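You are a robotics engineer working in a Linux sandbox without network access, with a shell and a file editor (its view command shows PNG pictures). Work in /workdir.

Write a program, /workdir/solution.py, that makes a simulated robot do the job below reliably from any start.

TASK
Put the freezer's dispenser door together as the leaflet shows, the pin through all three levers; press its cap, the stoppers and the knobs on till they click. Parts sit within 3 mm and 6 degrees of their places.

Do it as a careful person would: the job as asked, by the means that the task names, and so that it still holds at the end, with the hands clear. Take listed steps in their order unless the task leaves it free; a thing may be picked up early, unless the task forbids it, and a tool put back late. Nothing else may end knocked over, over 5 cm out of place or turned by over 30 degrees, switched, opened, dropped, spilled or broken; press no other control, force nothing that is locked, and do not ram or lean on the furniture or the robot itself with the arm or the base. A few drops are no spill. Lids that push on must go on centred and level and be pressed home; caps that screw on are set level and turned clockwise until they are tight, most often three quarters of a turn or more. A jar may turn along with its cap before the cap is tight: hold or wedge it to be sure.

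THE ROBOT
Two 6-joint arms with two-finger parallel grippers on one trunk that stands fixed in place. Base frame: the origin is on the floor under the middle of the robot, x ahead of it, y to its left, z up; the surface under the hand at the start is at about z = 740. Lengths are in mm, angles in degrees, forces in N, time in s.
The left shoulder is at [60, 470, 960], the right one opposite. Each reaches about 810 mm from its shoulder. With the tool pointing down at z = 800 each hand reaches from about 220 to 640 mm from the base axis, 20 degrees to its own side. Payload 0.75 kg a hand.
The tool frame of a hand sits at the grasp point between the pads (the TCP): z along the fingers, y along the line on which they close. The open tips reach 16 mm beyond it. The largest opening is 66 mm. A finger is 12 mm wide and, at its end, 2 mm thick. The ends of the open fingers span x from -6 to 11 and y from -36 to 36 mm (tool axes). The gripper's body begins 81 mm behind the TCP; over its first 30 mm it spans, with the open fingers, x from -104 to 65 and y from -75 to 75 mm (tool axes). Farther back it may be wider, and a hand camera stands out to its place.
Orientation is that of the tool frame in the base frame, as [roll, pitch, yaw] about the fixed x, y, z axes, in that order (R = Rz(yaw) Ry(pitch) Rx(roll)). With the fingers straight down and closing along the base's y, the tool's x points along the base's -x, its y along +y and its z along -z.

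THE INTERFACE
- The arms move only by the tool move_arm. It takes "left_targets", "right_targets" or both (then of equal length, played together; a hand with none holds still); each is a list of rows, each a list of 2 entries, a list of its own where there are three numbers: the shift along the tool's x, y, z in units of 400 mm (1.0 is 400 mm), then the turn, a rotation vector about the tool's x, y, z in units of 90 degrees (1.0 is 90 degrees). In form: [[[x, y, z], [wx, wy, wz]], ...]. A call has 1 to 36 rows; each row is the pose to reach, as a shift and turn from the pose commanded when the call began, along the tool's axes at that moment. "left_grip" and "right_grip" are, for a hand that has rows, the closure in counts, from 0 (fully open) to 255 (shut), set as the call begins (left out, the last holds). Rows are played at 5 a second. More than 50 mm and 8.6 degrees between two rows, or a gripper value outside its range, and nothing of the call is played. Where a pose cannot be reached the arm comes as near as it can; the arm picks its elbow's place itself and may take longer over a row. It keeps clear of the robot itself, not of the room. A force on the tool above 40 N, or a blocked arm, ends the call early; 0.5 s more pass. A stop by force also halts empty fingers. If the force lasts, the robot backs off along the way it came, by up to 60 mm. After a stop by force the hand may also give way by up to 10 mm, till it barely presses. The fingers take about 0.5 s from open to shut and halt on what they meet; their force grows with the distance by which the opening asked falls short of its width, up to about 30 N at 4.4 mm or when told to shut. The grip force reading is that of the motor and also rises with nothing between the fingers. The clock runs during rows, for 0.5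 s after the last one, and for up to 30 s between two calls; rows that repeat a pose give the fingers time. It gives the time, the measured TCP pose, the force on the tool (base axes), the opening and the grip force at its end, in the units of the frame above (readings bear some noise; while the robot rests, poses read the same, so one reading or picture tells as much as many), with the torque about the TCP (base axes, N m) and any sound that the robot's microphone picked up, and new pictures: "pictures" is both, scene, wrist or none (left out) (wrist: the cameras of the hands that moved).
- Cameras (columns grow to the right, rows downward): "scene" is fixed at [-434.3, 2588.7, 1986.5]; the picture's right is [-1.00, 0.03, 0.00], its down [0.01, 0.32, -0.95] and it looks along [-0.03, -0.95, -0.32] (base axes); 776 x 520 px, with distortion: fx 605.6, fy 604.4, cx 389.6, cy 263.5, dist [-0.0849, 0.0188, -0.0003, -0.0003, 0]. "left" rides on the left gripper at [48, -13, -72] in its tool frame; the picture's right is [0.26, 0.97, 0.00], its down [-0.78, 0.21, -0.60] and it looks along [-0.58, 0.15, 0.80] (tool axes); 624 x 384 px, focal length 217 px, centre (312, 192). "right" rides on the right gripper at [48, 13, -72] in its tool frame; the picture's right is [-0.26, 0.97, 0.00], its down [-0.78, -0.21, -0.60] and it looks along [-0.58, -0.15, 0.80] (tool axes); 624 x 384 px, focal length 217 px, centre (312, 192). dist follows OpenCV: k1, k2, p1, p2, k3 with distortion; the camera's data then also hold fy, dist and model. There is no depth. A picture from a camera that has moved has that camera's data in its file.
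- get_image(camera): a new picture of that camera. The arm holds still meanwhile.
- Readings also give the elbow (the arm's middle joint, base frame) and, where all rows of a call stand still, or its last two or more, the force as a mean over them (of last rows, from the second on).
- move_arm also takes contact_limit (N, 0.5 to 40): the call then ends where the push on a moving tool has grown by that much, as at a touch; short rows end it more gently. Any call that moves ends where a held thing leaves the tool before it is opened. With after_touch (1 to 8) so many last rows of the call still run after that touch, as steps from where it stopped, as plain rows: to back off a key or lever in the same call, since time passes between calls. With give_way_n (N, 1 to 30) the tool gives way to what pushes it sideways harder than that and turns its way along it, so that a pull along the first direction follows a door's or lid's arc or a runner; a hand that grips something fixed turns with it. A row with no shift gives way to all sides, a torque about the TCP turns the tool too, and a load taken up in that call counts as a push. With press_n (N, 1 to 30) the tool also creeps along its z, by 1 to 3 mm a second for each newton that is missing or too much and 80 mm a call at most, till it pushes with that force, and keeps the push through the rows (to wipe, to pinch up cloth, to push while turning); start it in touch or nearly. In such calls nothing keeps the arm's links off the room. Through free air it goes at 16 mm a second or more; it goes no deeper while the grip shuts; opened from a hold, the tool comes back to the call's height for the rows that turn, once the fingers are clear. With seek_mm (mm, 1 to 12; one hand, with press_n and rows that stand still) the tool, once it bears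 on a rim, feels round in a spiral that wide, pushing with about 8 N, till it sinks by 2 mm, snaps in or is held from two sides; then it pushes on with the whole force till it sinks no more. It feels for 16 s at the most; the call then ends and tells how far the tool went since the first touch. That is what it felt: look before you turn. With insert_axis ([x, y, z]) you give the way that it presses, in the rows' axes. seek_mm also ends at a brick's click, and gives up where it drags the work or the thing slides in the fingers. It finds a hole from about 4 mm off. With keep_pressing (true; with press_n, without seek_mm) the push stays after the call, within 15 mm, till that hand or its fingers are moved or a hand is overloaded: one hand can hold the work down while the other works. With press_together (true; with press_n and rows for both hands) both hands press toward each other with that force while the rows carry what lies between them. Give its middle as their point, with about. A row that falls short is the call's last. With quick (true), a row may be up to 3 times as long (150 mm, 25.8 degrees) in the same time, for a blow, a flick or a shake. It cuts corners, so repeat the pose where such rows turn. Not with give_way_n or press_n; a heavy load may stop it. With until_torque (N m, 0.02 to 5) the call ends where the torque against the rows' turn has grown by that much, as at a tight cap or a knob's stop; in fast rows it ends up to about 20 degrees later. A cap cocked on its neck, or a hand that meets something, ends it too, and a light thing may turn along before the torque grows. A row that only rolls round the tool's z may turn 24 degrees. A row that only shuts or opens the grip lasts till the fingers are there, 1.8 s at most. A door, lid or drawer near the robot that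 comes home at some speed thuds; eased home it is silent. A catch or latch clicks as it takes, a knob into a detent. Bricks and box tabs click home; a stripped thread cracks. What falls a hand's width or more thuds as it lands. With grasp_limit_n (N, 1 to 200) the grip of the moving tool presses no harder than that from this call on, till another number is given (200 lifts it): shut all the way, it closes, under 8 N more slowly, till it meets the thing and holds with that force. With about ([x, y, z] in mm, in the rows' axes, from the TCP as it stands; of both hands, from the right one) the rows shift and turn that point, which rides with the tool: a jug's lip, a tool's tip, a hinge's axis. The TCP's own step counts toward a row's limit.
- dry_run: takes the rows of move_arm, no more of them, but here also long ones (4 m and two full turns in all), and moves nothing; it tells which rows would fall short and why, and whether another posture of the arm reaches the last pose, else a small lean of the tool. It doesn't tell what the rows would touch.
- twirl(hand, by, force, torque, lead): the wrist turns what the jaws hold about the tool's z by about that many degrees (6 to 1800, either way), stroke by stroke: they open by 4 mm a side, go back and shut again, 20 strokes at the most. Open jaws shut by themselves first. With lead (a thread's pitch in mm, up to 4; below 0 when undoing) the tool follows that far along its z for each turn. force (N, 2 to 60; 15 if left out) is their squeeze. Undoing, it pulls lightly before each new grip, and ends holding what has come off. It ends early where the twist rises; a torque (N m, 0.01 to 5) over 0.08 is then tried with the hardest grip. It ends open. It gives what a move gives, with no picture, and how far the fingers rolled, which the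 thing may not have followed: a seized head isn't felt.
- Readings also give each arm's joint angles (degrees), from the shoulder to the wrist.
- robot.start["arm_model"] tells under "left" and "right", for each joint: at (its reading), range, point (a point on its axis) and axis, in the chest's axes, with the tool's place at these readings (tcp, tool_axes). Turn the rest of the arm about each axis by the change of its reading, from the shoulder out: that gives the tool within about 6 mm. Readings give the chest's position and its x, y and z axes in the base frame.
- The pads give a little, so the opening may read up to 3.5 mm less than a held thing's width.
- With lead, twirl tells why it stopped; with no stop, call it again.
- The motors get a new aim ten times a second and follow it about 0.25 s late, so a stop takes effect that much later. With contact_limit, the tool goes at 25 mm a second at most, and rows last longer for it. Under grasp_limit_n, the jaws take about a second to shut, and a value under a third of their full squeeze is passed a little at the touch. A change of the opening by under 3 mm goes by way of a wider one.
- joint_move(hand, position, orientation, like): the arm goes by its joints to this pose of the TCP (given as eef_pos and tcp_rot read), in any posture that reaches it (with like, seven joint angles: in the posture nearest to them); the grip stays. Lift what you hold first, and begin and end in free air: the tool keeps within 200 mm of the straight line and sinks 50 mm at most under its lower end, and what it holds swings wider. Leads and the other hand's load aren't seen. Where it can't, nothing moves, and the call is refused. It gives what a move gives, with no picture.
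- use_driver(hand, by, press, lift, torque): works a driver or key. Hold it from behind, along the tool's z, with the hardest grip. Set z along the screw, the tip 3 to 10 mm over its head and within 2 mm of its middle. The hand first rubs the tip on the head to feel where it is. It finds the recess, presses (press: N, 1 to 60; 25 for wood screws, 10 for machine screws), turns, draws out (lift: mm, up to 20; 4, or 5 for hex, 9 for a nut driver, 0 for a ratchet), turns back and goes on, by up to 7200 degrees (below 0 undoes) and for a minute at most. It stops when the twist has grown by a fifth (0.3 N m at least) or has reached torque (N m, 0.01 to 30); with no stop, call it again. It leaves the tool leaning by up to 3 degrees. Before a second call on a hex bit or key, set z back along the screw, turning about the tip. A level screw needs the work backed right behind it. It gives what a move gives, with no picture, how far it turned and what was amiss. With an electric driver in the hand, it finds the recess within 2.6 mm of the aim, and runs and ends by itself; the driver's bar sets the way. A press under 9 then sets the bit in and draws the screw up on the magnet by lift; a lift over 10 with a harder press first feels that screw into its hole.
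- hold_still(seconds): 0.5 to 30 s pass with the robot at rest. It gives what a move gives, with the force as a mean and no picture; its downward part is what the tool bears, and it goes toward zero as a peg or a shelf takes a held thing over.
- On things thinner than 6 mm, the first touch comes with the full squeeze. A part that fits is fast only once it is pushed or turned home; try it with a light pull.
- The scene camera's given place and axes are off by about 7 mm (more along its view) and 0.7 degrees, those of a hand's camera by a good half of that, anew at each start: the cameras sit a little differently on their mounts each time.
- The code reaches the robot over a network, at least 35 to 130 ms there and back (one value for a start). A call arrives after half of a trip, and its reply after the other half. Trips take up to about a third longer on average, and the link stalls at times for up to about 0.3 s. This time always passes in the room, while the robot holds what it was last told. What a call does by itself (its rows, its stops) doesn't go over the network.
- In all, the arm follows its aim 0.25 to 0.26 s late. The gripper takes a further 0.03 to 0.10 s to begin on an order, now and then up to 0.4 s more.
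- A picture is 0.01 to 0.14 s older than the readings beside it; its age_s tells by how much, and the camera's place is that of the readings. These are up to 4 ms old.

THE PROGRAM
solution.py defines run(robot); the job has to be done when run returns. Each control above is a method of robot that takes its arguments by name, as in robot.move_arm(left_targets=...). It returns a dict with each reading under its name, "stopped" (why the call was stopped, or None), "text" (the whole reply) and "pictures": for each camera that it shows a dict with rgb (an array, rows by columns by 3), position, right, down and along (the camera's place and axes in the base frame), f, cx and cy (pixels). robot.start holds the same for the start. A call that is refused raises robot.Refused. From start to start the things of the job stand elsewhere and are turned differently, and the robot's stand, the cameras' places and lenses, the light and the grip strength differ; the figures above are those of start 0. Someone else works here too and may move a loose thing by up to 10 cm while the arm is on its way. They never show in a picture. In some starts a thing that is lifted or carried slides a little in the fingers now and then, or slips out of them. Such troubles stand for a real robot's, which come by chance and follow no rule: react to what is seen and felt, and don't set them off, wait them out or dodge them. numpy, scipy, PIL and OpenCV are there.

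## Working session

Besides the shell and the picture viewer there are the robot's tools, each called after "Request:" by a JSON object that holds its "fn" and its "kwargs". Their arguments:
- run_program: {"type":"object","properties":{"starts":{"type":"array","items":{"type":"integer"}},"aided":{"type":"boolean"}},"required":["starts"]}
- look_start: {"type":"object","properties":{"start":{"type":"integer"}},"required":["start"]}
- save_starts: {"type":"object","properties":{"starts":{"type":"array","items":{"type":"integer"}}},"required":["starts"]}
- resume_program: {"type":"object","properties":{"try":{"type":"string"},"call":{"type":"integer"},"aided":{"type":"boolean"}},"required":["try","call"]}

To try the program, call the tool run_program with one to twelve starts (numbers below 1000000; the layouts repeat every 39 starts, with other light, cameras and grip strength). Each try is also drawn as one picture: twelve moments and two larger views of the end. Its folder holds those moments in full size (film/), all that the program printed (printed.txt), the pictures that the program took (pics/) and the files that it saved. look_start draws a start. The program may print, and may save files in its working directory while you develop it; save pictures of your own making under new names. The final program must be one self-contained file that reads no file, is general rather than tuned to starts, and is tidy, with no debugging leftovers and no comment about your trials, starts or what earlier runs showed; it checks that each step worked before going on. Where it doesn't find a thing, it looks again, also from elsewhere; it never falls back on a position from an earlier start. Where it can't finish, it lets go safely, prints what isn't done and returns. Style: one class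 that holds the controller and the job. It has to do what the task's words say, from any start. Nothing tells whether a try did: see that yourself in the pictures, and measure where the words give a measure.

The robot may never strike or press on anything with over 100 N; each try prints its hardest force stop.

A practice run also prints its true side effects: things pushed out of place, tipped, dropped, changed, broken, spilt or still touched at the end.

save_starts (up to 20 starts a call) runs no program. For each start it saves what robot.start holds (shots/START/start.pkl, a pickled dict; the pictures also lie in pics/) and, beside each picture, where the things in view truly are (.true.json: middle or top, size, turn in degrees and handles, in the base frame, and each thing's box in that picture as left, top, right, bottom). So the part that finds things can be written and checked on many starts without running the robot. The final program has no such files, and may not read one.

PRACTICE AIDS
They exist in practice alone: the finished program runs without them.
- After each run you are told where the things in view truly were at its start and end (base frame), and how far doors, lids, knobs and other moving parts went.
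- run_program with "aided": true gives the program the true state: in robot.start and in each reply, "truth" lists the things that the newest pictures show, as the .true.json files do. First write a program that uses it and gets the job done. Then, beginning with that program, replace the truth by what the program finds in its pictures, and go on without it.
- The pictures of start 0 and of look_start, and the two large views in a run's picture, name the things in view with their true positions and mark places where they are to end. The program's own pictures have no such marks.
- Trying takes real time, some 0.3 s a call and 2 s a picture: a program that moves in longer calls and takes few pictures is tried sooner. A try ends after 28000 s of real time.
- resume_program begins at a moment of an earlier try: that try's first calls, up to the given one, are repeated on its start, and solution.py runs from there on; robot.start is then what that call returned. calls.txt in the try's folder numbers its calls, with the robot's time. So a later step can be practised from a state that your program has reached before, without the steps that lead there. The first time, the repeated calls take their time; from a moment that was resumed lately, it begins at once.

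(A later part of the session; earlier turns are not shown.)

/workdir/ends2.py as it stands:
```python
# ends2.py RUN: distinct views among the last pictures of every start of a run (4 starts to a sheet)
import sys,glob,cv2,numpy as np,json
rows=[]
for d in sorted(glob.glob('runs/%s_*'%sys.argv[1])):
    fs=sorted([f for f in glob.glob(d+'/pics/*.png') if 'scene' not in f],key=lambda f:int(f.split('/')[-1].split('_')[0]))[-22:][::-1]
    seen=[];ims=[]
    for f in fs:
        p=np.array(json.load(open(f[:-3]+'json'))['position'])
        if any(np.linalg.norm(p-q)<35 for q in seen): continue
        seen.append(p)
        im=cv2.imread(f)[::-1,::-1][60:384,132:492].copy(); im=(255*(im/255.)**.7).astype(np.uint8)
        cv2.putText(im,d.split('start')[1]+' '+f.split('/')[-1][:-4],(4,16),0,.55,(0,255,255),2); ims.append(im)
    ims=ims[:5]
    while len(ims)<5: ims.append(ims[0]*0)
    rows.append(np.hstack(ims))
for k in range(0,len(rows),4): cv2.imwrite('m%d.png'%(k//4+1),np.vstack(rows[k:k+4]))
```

View /workdir/m1.png

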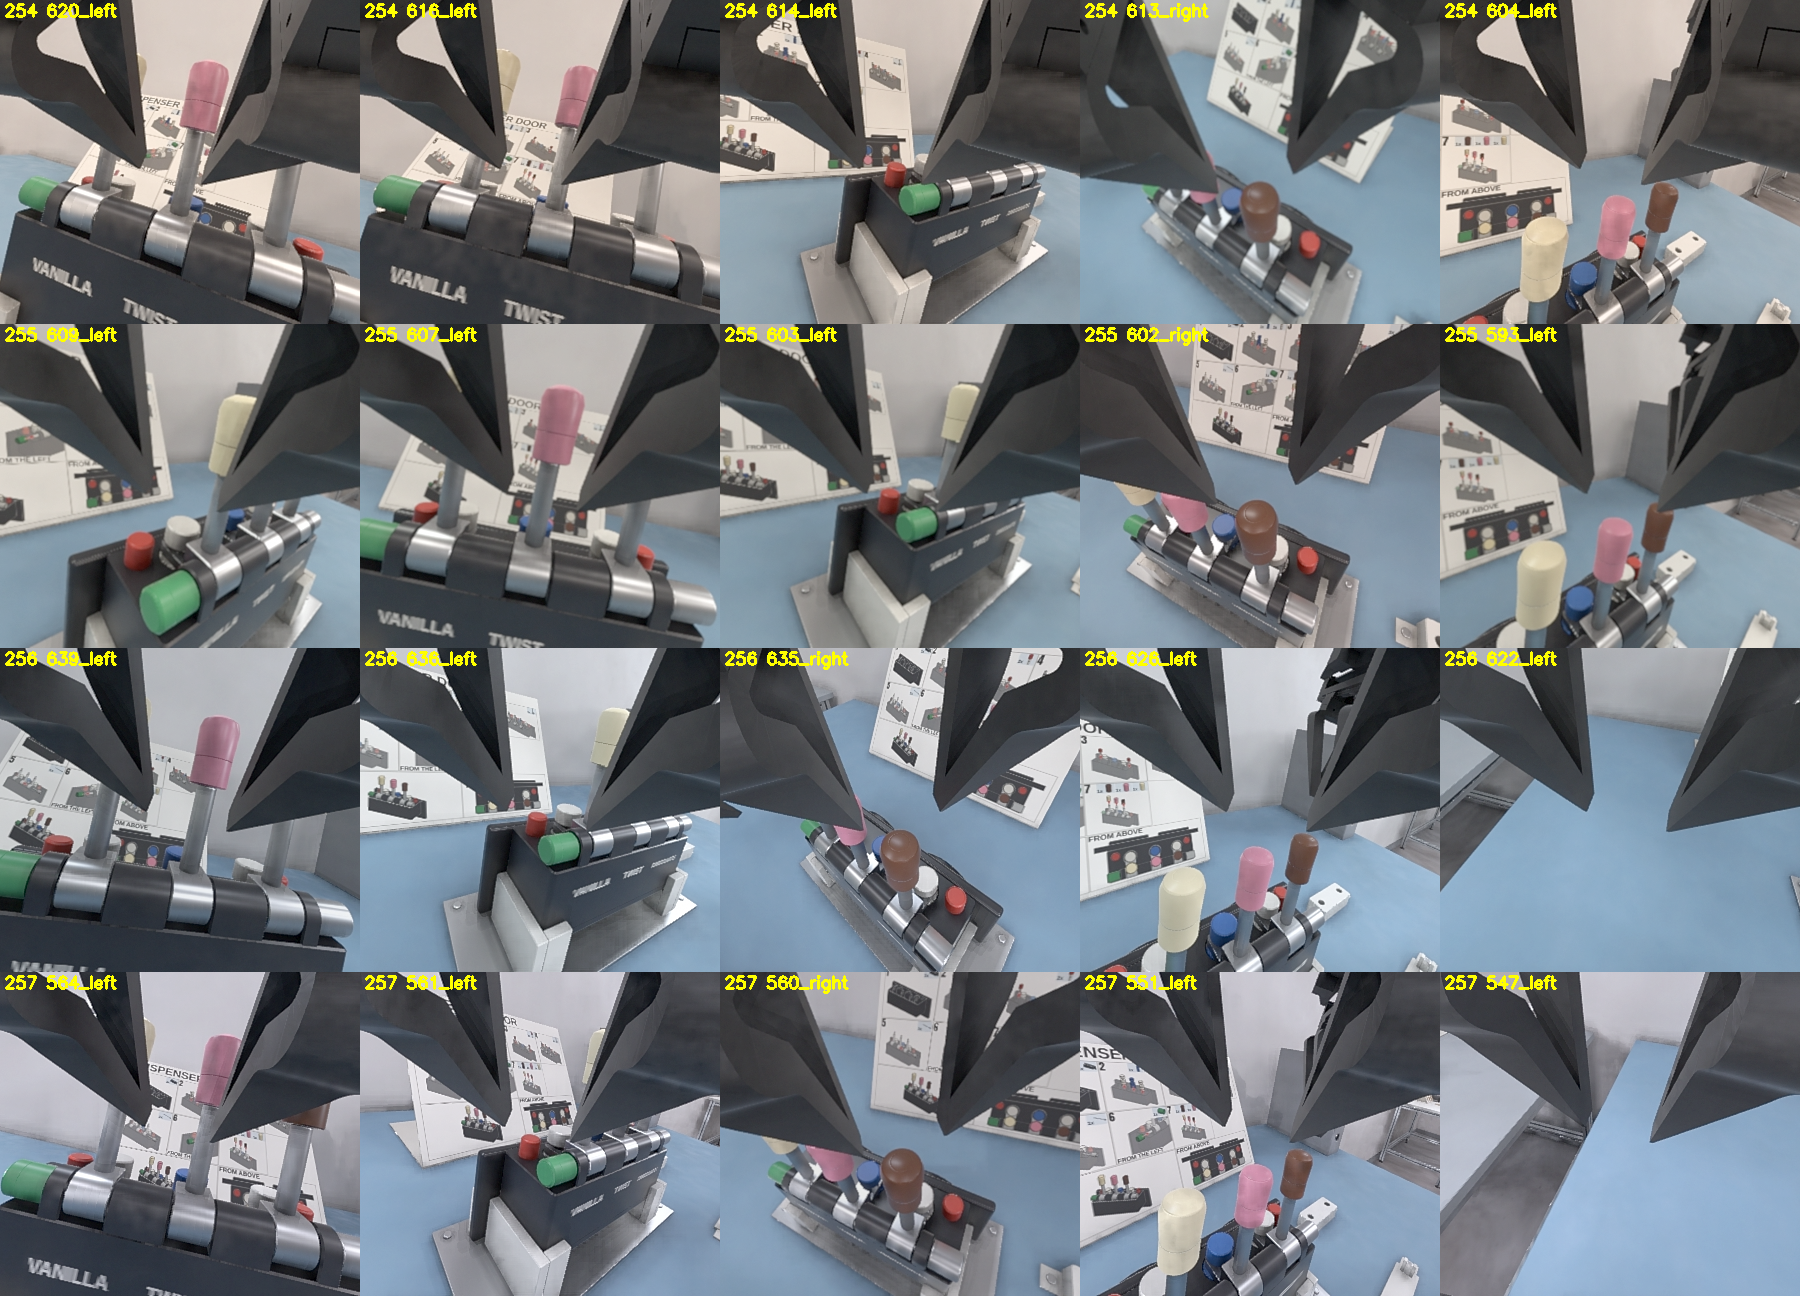

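View /workdir/m2.png

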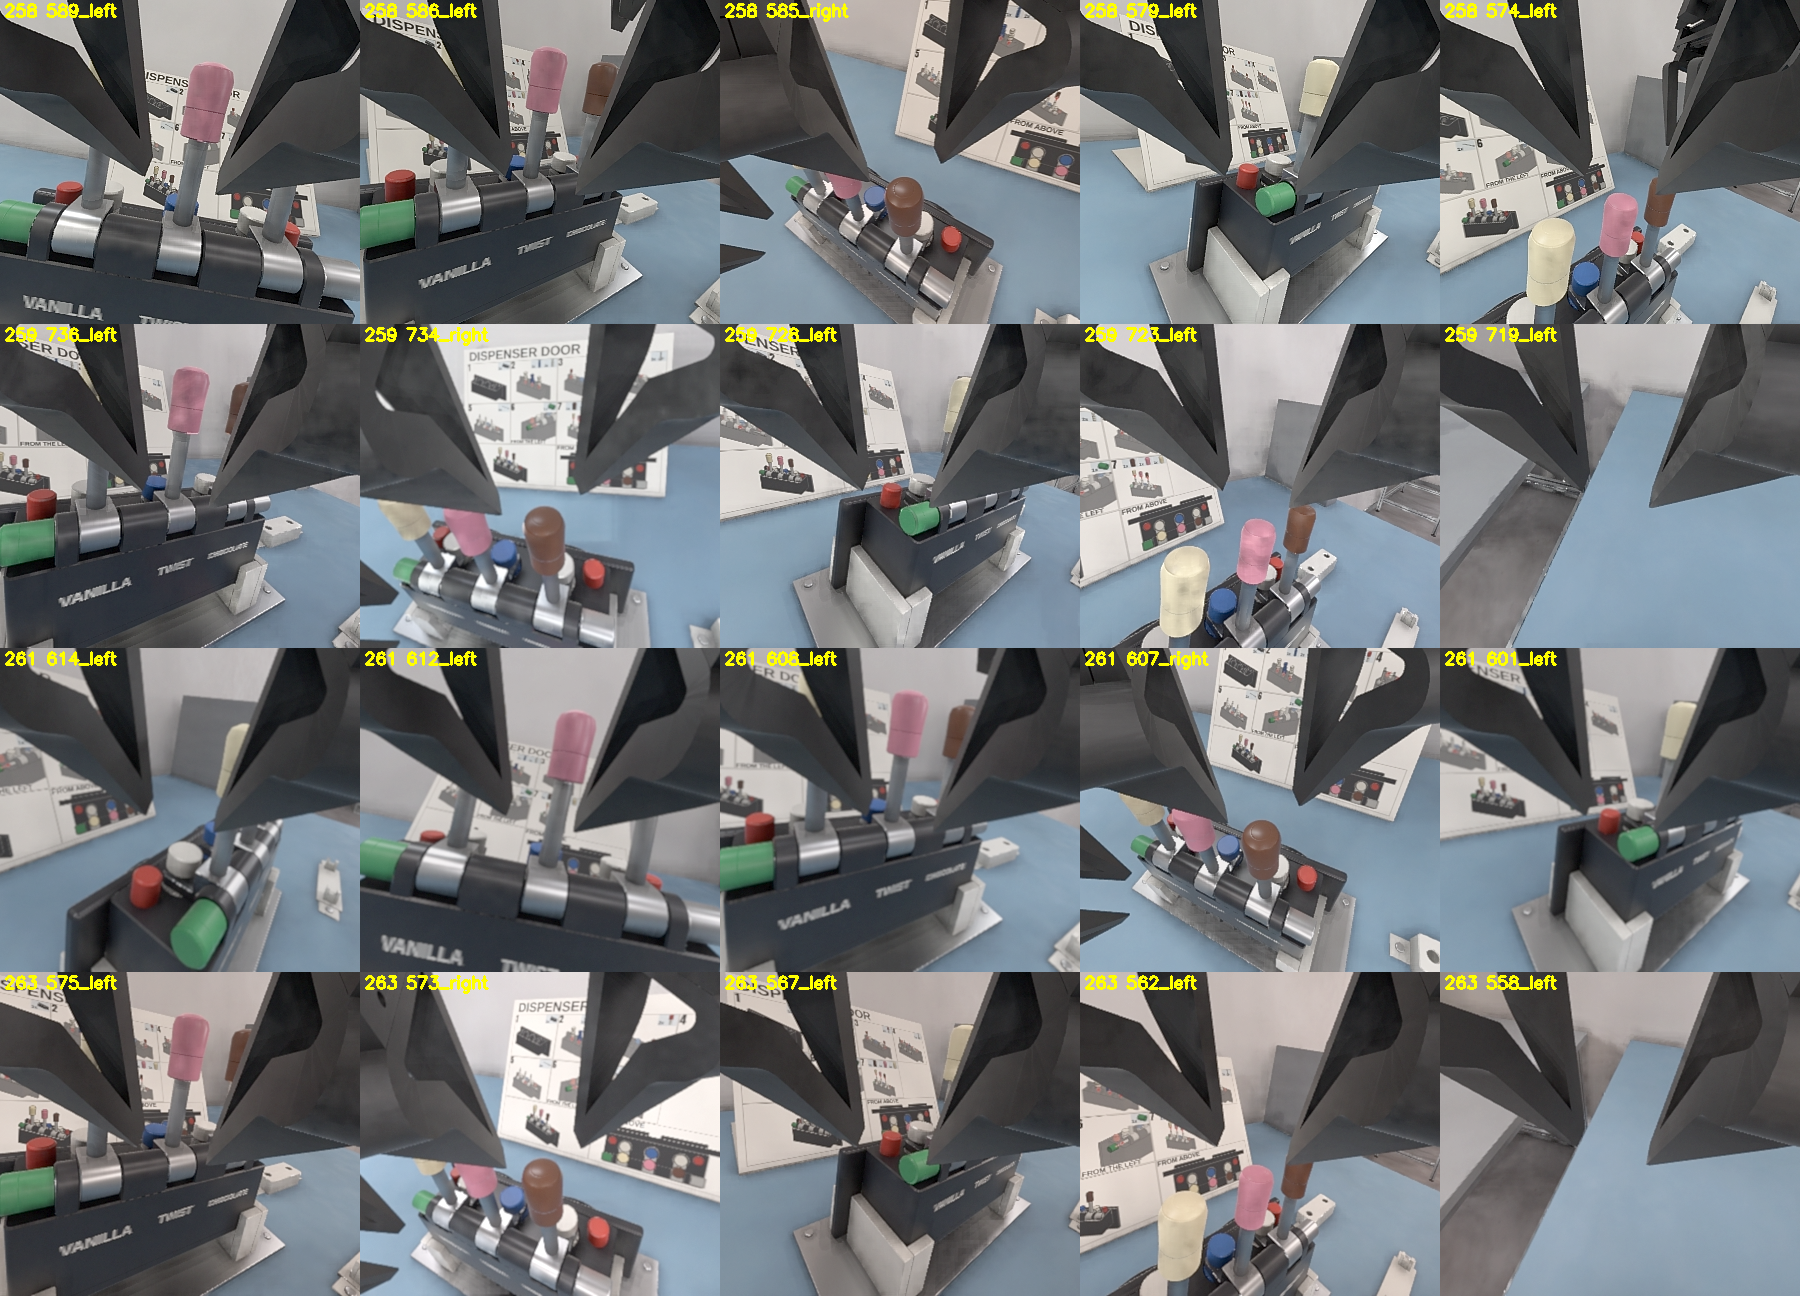

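Request:
{"fn": "run_program", "kwargs": {"starts": [264,265,266,267,268,269,271,272]}}

```text
start 264: the program ran to its end; ended at 1092 s after 619 calls; force stops 0; side effects: none; picture: runs/037_start264/film.png
truly, at the start (base frame, mm): draw valve middle [396.0, 205.0, 784.0], turned 27.0 degrees; draw lever middle [293.0, -110.0, 785.0], turned 71.0 degrees; twist valve middle [576.0, 3.0, 784.0], turned 162.0 degrees; draw lever middle [470.0, 186.0, 785.0], turned -146.0 degrees; draw valve middle [606.0, -79.0, 784.0], turned -82.0 degrees; draw lever middle [381.0, 50.0, 785.0], turned -160.0 degrees; pivot pin middle [345.0, -326.0, 762.0], turned 0.0 degrees; lever knob middle [579.0, -151.0, 761.0], turned 18.0 degrees; lever knob middle [288.0, -163.0, 761.0], turned 105.0 degrees; lever knob middle [417.0, -359.0, 761.0], turned 43.0 degrees; prime stopper middle [614.0, -223.0, 764.0], turned 27.0 degrees; prime stopper middle [469.0, -471.0, 764.0], turned -94.0 degrees; pin cap middle [293.0, 326.0, 752.0], turned -148.0 degrees; dispenser door middle [469.0, -100.0, 809.0], turned -90.0 degrees
truly, at the end (base frame, mm): draw valve middle [469.0, -155.0, 828.0], turned 98.0 degrees; draw lever middle [451.0, -100.0, 891.0], turned -90.0 degrees; twist valve middle [470.0, -100.0, 828.0], turned 161.0 degrees; draw lever middle [451.0, -155.0, 891.0], turned -90.0 degrees; draw valve middle [470.0, -45.0, 828.0], turned -50.0 degrees; draw lever middle [451.0, -46.0, 891.0], turned -90.0 degrees; pivot pin middle [435.0, -105.0, 857.0], turned 0.0 degrees; lever knob middle [443.0, -46.0, 942.0], turned 23.0 degrees; lever knob middle [443.0, -100.0, 942.0], turned 96.0 degrees; lever knob middle [443.0, -155.0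, 942.0], turned 88.0 degrees; prime stopper middle [478.0, -16.0, 840.0], turned 76.0 degrees; prime stopper middle [478.0, -184.0, 840.0], turned -167.0 degrees; pin cap middle [435.0, -10.0, 857.0], turned -180.0 degrees; dispenser door middle [469.0, -100.0, 809.0], turned -90.0 degrees
brown knob: the part isn't where it was
The door is put together.

start 265: the program ran to its end; ended at 928 s after 522 calls; force stops 0; side effects: none; picture: runs/037_start265/film.png
truly, at the start (base frame, mm): draw valve middle [445.0, 113.0, 784.0], turned 145.0 degrees; draw lever middle [386.0, 377.0, 785.0], turned 175.0 degrees; twist valve middle [318.0, 296.0, 784.0], turned 32.0 degrees; draw lever middle [402.0, 255.0, 785.0], turned 150.0 degrees; draw valve middle [260.0, 203.0, 784.0], turned 84.0 degrees; draw lever middle [315.0, -45.0, 785.0], turned -38.0 degrees; pivot pin middle [296.0, -276.0, 762.0], turned 0.0 degrees; lever knob middle [409.0, -462.0, 761.0], turned -21.0 degrees; lever knob middle [501.0, -349.0, 761.0], turned 54.0 degrees; lever knob middle [511.0, -406.0, 761.0], turned -7.0 degrees; prime stopper middle [544.0, -122.0, 764.0], turned 157.0 degrees; pin cap middle [455.0, 161.0, 752.0], turned -79.0 degrees; dispenser door middle [419.0, -50.0, 809.0], turned -90.0 degrees; leaflet middle [690.0, -56.0, 873.0], turned -88.0 degrees
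truly, at the end (base frame, mm): draw valve middle [420.0, 5.0, 828.0], turned 121.0 degrees; draw lever middle [402.0, -50.0, 891.0], turned -90.0 degrees; twist valve middle [420.0, -51.0, 828.0], turned -23.0 degrees; draw lever middle [402.0, -105.0, 891.0], turned -90.0 degrees; draw valve middle [421.0, -105.0, 828.0], turned 125.0 degrees; draw lever middle [402.0, 5.0, 891.0], turned -90.0 degrees; pivot pin middle [386.0, -55.0, 857.0], turned 0.0 degrees; lever knob middle [394.0, 5.0, 942.0], turned 35.0 degrees; lever knob middle [394.0, -50.0, 942.0], turned 84.0 degrees; lever knob middle [394.0, -105.0, 942.0], turned 35.0 degrees; prime stopper middle [428.0, -134.0, 840.0], turned -95.0 degrees; prime stopper middle [428.0, 34.0, 840.0], turned -180.0 degrees; pin cap middle [386.0, 40.0, 857.0], turned 0.0 degrees; ring binder middle [720.0, -630.0, 899.0], turned -90.0 degrees
The door is put together.

start 266: the program ran to its end; ended at 1973 s after 932 calls; force stops 0; side effects: none; picture: runs/037_start266/film.png
truly, at the start (base frame, mm): draw valve middle [428.0, 225.0, 784.0], turned -74.0 degrees; draw lever middle [462.0, 334.0, 785.0], turned 50.0 degrees; twist valve middle [383.0, 139.0, 784.0], turned 1.0 degrees; draw lever middle [588.0, 168.0, 785.0], turned 164.0 degrees; draw valve middle [380.0, 89.0, 784.0], turned 77.0 degrees; draw lever middle [306.0, 277.0, 785.0], turned -80.0 degrees; pivot pin middle [345.0, -326.0, 762.0], turned 0.0 degrees; lever knob middle [499.0, -480.0, 761.0], turned -103.0 degrees; lever knob middle [573.0, -384.0, 761.0], turned 39.0 degrees; prime stopper middle [549.0, -328.0, 764.0], turned 77.0 degrees; prime stopper middle [591.0, -2.0, 764.0], turned 58.0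 degrees; pin cap middle [606.0, -152.0, 752.0], turned 156.0 degrees; dispenser door middle [469.0, -100.0, 809.0], turned -90.0 degrees
truly, at the end (base frame, mm): draw valve middle [471.0, -155.0, 828.0], turned -138.0 degrees; draw lever middle [452.0, -155.0, 891.0], turned -90.0 degrees; twist valve middle [471.0, -100.0, 828.0], turned -44.0 degrees; draw lever middle [452.0, -45.0, 891.0], turned -90.0 degrees; draw valve middle [470.0, -45.0, 828.0], turned 78.0 degrees; draw lever middle [452.0, -99.0, 891.0], turned -90.0 degrees; pivot pin middle [436.0, -105.0, 857.0], turned 0.0 degrees; lever knob middle [444.0, -45.0, 942.0], turned -53.0 degrees; lever knob middle [444.0, -155.0, 942.0], turned 47.0 degrees; prime stopper middle [478.0, -16.0, 840.0], turned 141.0 degrees; prime stopper middle [478.0, -184.0, 840.0], turned -72.0 degrees; pin cap middle [436.0, -10.0, 857.0], turned 0.0 degrees; dispenser door middle [469.0, -100.0, 809.0], turned -90.0 degrees
left valve: the part slipped out of the fingers
left valve: the part slipped out of the fingers
right lever: the part isn't where it was
The door is put together.

start 267: the program ran to its end; ended at 1035 s after 583 calls; force stops 0; side effects: none; picture: runs/037_start267/film.png
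truly, at the start (base frame, mm): draw valve middle [304.0, 329.0, 784.0], turned 25.0 degrees; draw lever middle [598.0, 156.0, 785.0], turned 38.0 degrees; twist valve middle [329.0, 153.0, 784.0], turned 155.0 degrees; draw lever middle [601.0, 70.0, 785.0], turned -13.0 degrees; draw valve middle [589.0, -41.0, 784.0], turned -180.0 degrees; draw lever middle [313.0, 22.0, 785.0], turned -61.0 degrees; pivot pin middle [345.0, -326.0, 762.0], turned 0.0 degrees; lever knob middle [558.0, -146.0, 761.0], turned -81.0 degrees; lever knob middle [414.0, -483.0, 761.0], turned -73.0 degrees; lever knob middle [619.0, -414.0, 761.0], turned 100.0 degrees; prime stopper middle [308.0, -117.0, 764.0], turned 6.0 degrees; prime stopper middle [440.0, -419.0, 764.0], turned 16.0 degrees; pin cap middle [522.0, 98.0, 752.0], turned 23.0 degrees; dispenser door middle [469.0, -100.0, 809.0], turned -90.0 degrees
truly, at the end (base frame, mm): draw valve middle [470.0, -155.0, 828.0], turned -39.0 degrees; draw lever middle [452.0, -154.0, 891.0], turned -90.0 degrees; twist valve middle [470.0, -100.0, 828.0], turned 106.0 degrees; draw lever middle [452.0, -100.0, 891.0], turned -90.0 degrees; draw valve middle [470.0, -45.0, 828.0], turned -157.0 degrees; draw lever middle [452.0, -45.0, 891.0], turned -90.0 degrees; pivot pin middle [436.0, -105.0, 857.0], turned 0.0 degrees; lever knob middle [444.0, -100.0, 942.0], turned -28.0 degrees; lever knob middle [444.0, -154.0, 942.0], turned 133.0 degrees; prime stopper middle [478.0, -184.0, 840.0], turned 35.0 degrees; prime stopper middle [478.0, -16.0, 840.0], turned 72.0 degrees; pin cap middle [436.0, -10.0, 857.0], turned 180.0 degrees; dispenser door middle [469.0, -100.0, 809.0], turned -90.0 degrees
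The door is put together.

start 268: the program ran to its end; ended at 970 s after 535 calls; force stops 0; side effects: none; picture: runs/037_start268/film.png
truly, at the start (base frame, mm): draw valve middle [354.0, 254.0, 784.0], turned -69.0 degrees; draw lever middle [413.0, 134.0, 785.0], turned -141.0 degrees; twist valve middle [599.0, -2.0, 784.0], turned -152.0 degrees; draw lever middle [412.0, 27.0, 785.0], turned 107.0 degrees; draw valve middle [501.0, 86.0, 784.0], turned -44.0 degrees; draw lever middle [329.0, -68.0, 785.0], turned -29.0 degrees; pivot pin middle [295.0, -376.0, 762.0], turned 0.0 degrees; lever knob middle [523.0, -51.0, 761.0], turned -18.0 degrees; lever knob middle [708.0, -350.0, 761.0], turned 88.0 degrees; lever knob middle [535.0, -221.0, 761.0], turned 69.0 degrees; prime stopper middle [390.0, -352.0, 764.0], turned 1.0 degrees; pin cap middle [346.0, 117.0, 752.0], turned 140.0 degrees; dispenser door middle [419.0, -150.0, 809.0], turned -90.0 degrees
truly, at the end (base frame, mm): draw valve middle [420.0, -205.0, 828.0], turned -148.0 degrees; draw lever middle [401.0, -205.0, 891.0], turned -90.0 degrees; twist valve middle [420.0, -150.0, 828.0], turned -176.0 degrees; draw lever middle [402.0, -149.0, 891.0], turned -90.0 degrees; draw valve middle [420.0, -95.0, 828.0], turned -69.0 degrees; draw lever middle [402.0, -95.0, 891.0], turned -90.0 degrees; pivot pin middle [386.0, -155.0, 857.0], turned 0.0 degrees; lever knob middle [394.0, -95.0, 942.0], turned 4.0 degrees; lever knob middle [394.0, -149.0, 942.0], turned 120.0 degrees; lever knob middle [393.0, -205.0, 942.0], turned 10.0 degrees; prime stopper middle [428.0, -66.0, 840.0], turned 41.0 degrees; prime stopper middle [428.0, -234.0, 840.0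], turned -125.0 degrees; pin cap middle [386.0, -60.0, 857.0], turned -180.0 degrees; dispenser door middle [419.0, -150.0, 809.0], turned -90.0 degrees
The door is put together.

start 269: the program ran to its end; ended at 987 s after 562 calls; force stops 0; side effects: none; picture: runs/037_start269/film.png
truly, at the start (base frame, mm): draw valve middle [440.0, 107.0, 784.0], turned 18.0 degrees; draw lever middle [423.0, 169.0, 785.0], turned 161.0 degrees; twist valve middle [403.0, 267.0, 784.0], turned -89.0 degrees; draw lever middle [312.0, 307.0, 785.0], turned -180.0 degrees; draw valve middle [559.0, 137.0, 784.0], turned 76.0 degrees; draw lever middle [292.0, -185.0, 785.0], turned -42.0 degrees; pivot pin middle [345.0, -326.0, 762.0], turned 0.0 degrees; lever knob middle [706.0, -258.0, 761.0], turned -133.0 degrees; lever knob middle [619.0, -44.0, 761.0], turned -40.0 degrees; lever knob middle [408.0, -299.0, 761.0], turned 121.0 degrees; prime stopper middle [470.0, -537.0, 764.0], turned 101.0 degrees; prime stopper middle [485.0, -577.0, 764.0], turned 108.0 degrees; pin cap middle [382.0, 81.0, 752.0], turned 76.0 degrees; dispenser door middle [469.0, -100.0, 809.0], turned -90.0 degrees
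truly, at the end (base frame, mm): draw valve middle [470.0, -155.0, 828.0], turned -22.0 degrees; draw lever middle [452.0, -100.0, 891.0], turned -90.0 degrees; twist valve middle [470.0, -100.0, 828.0], turned 158.0 degrees; draw lever middle [451.0, -154.0, 891.0], turned -90.0 degrees; draw valve middle [470.0, -45.0, 828.0], turned 44.0 degrees; draw lever middle [452.0, -45.0, 891.0], turned -91.0 degrees; pivot pin middle [436.0, -105.0, 857.0], turned 0.0 degrees; lever knob middle [444.0, -45.0, 942.0], turned -99.0 degrees; prime stopper middle [478.0, -184.0, 840.0], turned 172.0 degrees; prime stopper middle [478.0, -16.0, 840.0], turned -164.0 degrees; pin cap middle [436.0, -10.0, 858.0], turned 180.0 degrees; dispenser door middle [469.0, -100.0, 809.0], turned -90.0 degrees
The door is put together.

start 271: the program ran to its end; ended at 974 s after 551 calls; force stops 0; side effects: none; picture: runs/037_start271/film.png
truly, at the start (base frame, mm): draw valve middle [364.0, 303.0, 784.0], turned -140.0 degrees; draw lever middle [329.0, 46.0, 785.0], turned 146.0 degrees; twist valve middle [442.0, 394.0, 784.0], turned 13.0 degrees; draw lever middle [339.0, 391.0, 785.0], turned 124.0 degrees; draw valve middle [357.0, 212.0, 784.0], turned -39.0 degrees; draw lever middle [388.0, 12.0, 785.0], turned -177.0 degrees; pivot pin middle [345.0, -176.0, 762.0], turned 0.0 degrees; lever knob middle [555.0, -156.0, 761.0], turned 122.0 degrees; lever knob middle [567.0, -328.0, 761.0], turned 56.0 degrees; lever knob middle [444.0, -382.0, 761.0], turned 11.0 degrees; prime stopper middle [393.0, -154.0, 764.0], turned -34.0 degrees; prime stopper middle [597.0, -228.0, 764.0], turned -120.0 degrees; pin cap middle [587.0, 302.0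, 752.0], turned 110.0 degrees; dispenser door middle [469.0, 50.0, 809.0], turned -90.0 degrees
truly, at the end (base frame, mm): draw valve middle [470.0, 105.0, 828.0], turned -172.0 degrees; draw lever middle [452.0, 105.0, 891.0], turned -90.0 degrees; twist valve middle [470.0, 50.0, 828.0], turned -35.0 degrees; draw lever middle [452.0, -5.0, 891.0], turned -90.0 degrees; draw valve middle [470.0, -5.0, 828.0], turned -70.0 degrees; draw lever middle [451.0, 50.0, 891.0], turned -90.0 degrees; pivot pin middle [436.0, 45.0, 857.0], turned 0.0 degrees; lever knob middle [444.0, 105.0, 942.0], turned 174.0 degrees; lever knob middle [443.0, 50.0, 942.0], turned 111.0 degrees; lever knob middle [444.0, -5.0, 942.0], turned 73.0 degrees; prime stopper middle [478.0, 134.0, 840.0], turned -115.0 degrees; prime stopper middle [478.0, -34.0, 840.0], turned -56.0 degrees; pin cap middle [436.0, 140.0, 857.0], turned -180.0 degrees
The door is put together.

start 272: the program ran to its end; ended at 1107 s after 596 calls; force stops 0; side effects: none; picture: runs/037_start272/film.png
truly, at the start (base frame, mm): draw valve middle [462.0, 205.0, 784.0], turned -118.0 degrees; draw lever middle [596.0, 275.0, 785.0], turned 55.0 degrees; twist valve middle [588.0, 138.0, 784.0], turned 93.0 degrees; draw lever middle [542.0, 67.0, 785.0], turned -45.0 degrees; draw valve middle [454.0, 352.0, 784.0], turned -77.0 degrees; draw lever middle [282.0, 39.0, 785.0], turned 53.0 degrees; pivot pin middle [295.0, -276.0, 762.0], turned 0.0 degrees; lever knob middle [594.0, -340.0, 761.0], turned -118.0 degrees; prime stopper middle [549.0, -192.0, 764.0], turned 37.0 degrees; prime stopper middle [384.0, -387.0, 764.0], turned 50.0 degrees; dispenser door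 middle [419.0, -50.0, 809.0], turned -90.0 degrees; leaflet middle [725.0, 17.0, 873.0], turned -87.0 degrees
truly, at the end (base frame, mm): draw valve middle [420.0, 5.0, 828.0], turned -149.0 degrees; draw lever middle [401.0, -105.0, 891.0], turned -90.0 degrees; twist valve middle [420.0, -50.0, 828.0], turned 61.0 degrees; draw lever middle [402.0, 6.0, 891.0], turned -90.0 degrees; draw valve middle [420.0, -105.0, 828.0], turned -147.0 degrees; draw lever middle [403.0, -49.0, 891.0], turned -90.0 degrees; pivot pin middle [386.0, -55.0, 858.0], turned 0.0 degrees; lever knob middle [394.0, 6.0, 942.0], turned 73.0 degrees; lever knob middle [395.0, -49.0, 942.0], turned -77.0 degrees; lever knob middle [393.0, -105.0, 942.0], turned -104.0 degrees; prime stopper middle [428.0, 34.0, 840.0], turned 85.0 degrees; prime stopper middle [428.0, -134.0, 840.0], turned 130.0 degrees; pin cap middle [386.0, 40.0, 858.0], turned 180.0 degrees; ring binder middle [720.0, -630.0, 899.0], turned -90.0 degrees
cap: the part isn't where it was
The door is put together.
```

```bash
cd /workdir && cmp solution.py final_v1.py && cmp solution.py runs/037_start272/solution.py && echo same && python ends2.py 037; cat runs/03[3-7]_*/printed.txt | grep -v "^truly" | sed 's/^[a-z ]*: //' | sort | uniq -c; for m in "isn't where" "slipped out" "shifted" "missed" "held up" "get down"; do echo "$m: $(grep -l "$m" runs/03[3-7]_*/printed.txt | sed 's/.*start//; s/\/.*//' | tr '\n' ' ')"; done; grep -n "open(\|np.load\|pickle\|imwrite\|truth" solution.py
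```

```text
same
     39 The door is put together.
      1 the arm was held up
      1 the fingers missed the part
      1 the lever doesn't get down behind the part
      1 the part has shifted in the fingers
     12 the part isn't where it was
      3 the part slipped out of the fingers
isn't where: 234 235 236 245 270 238 253 254 264 266 272 
slipped out: 259 266 
shifted: 234 
missed: 250 
held up: 260 
get down: 262 
```

View /workdir/m1.png

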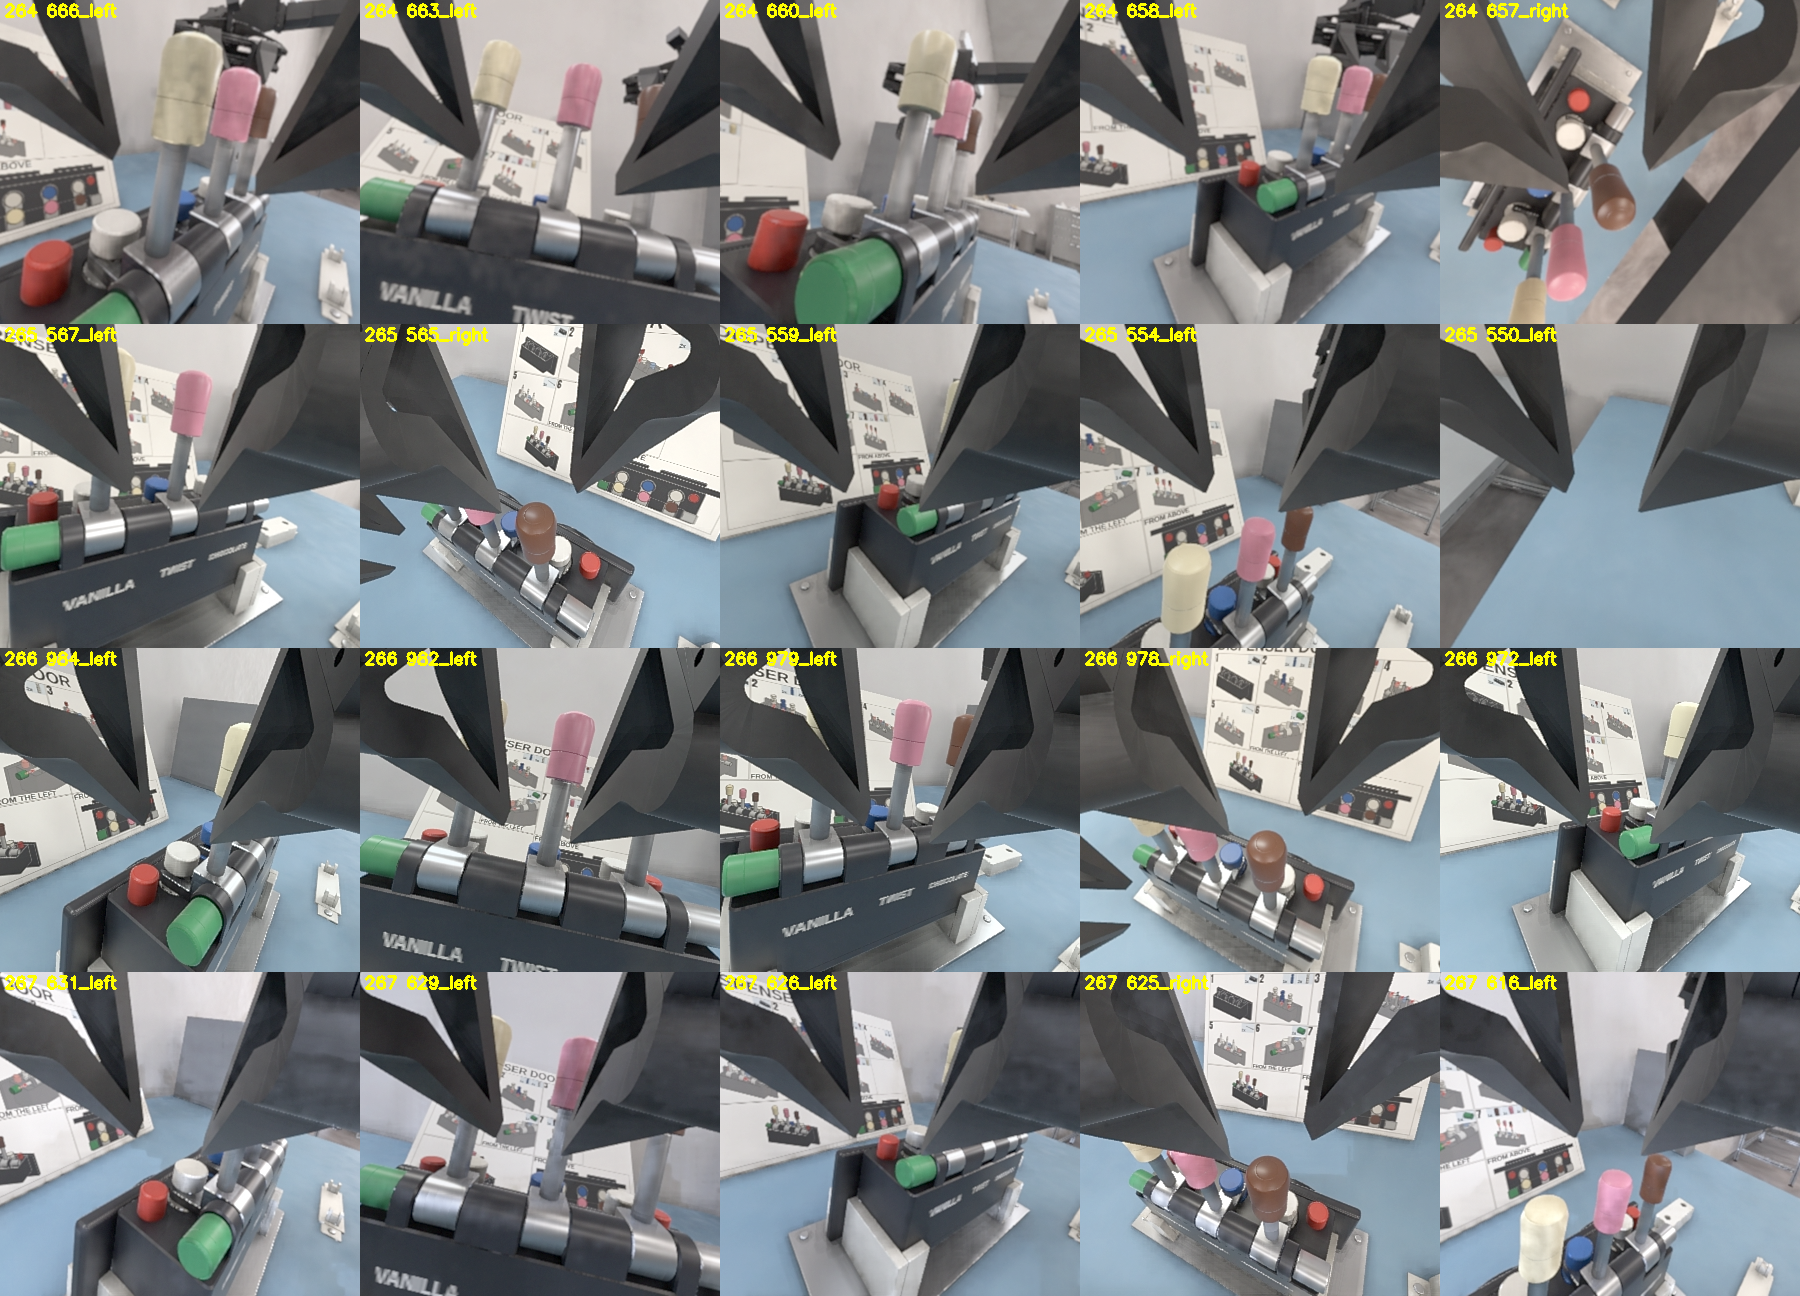

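View /workdir/m2.png

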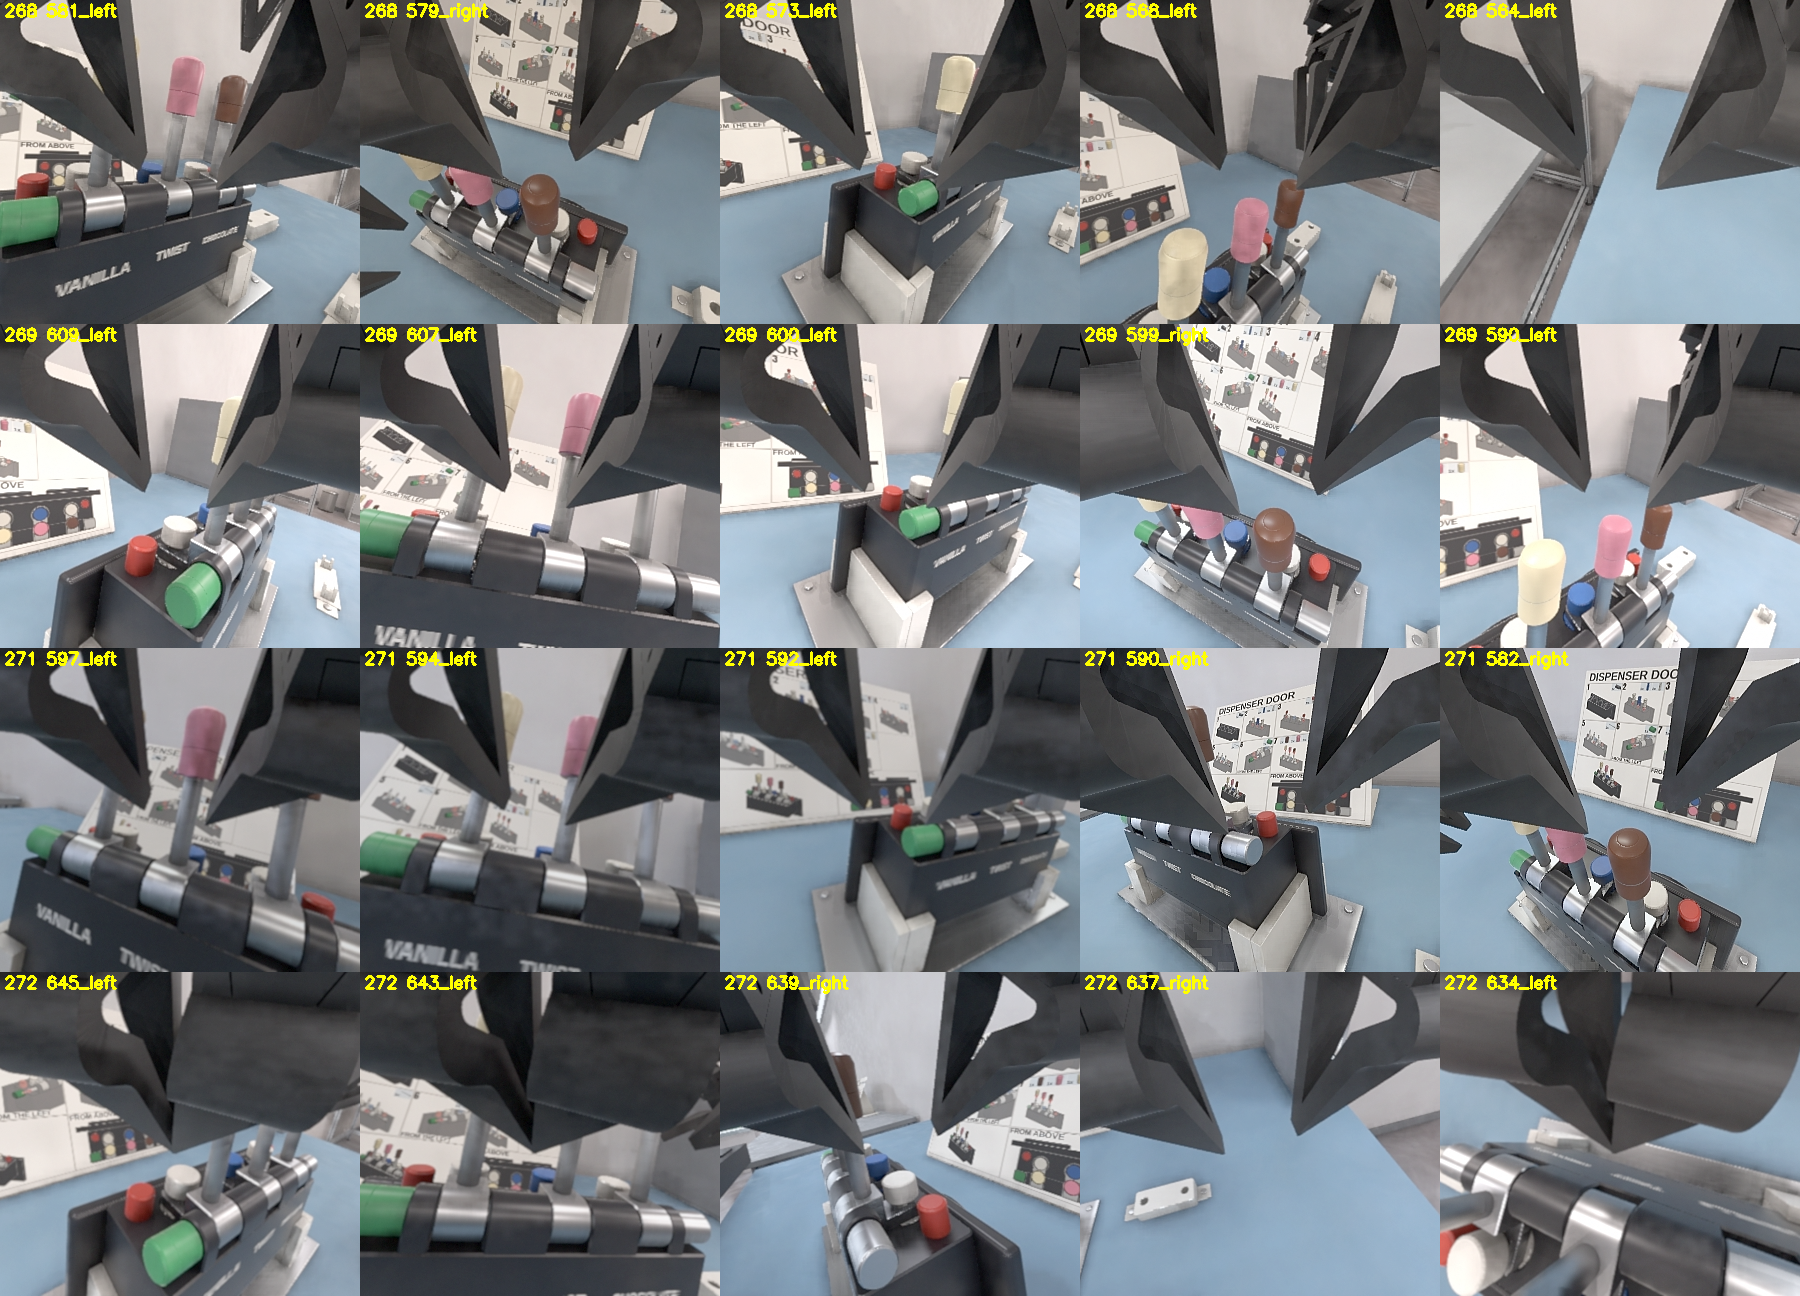

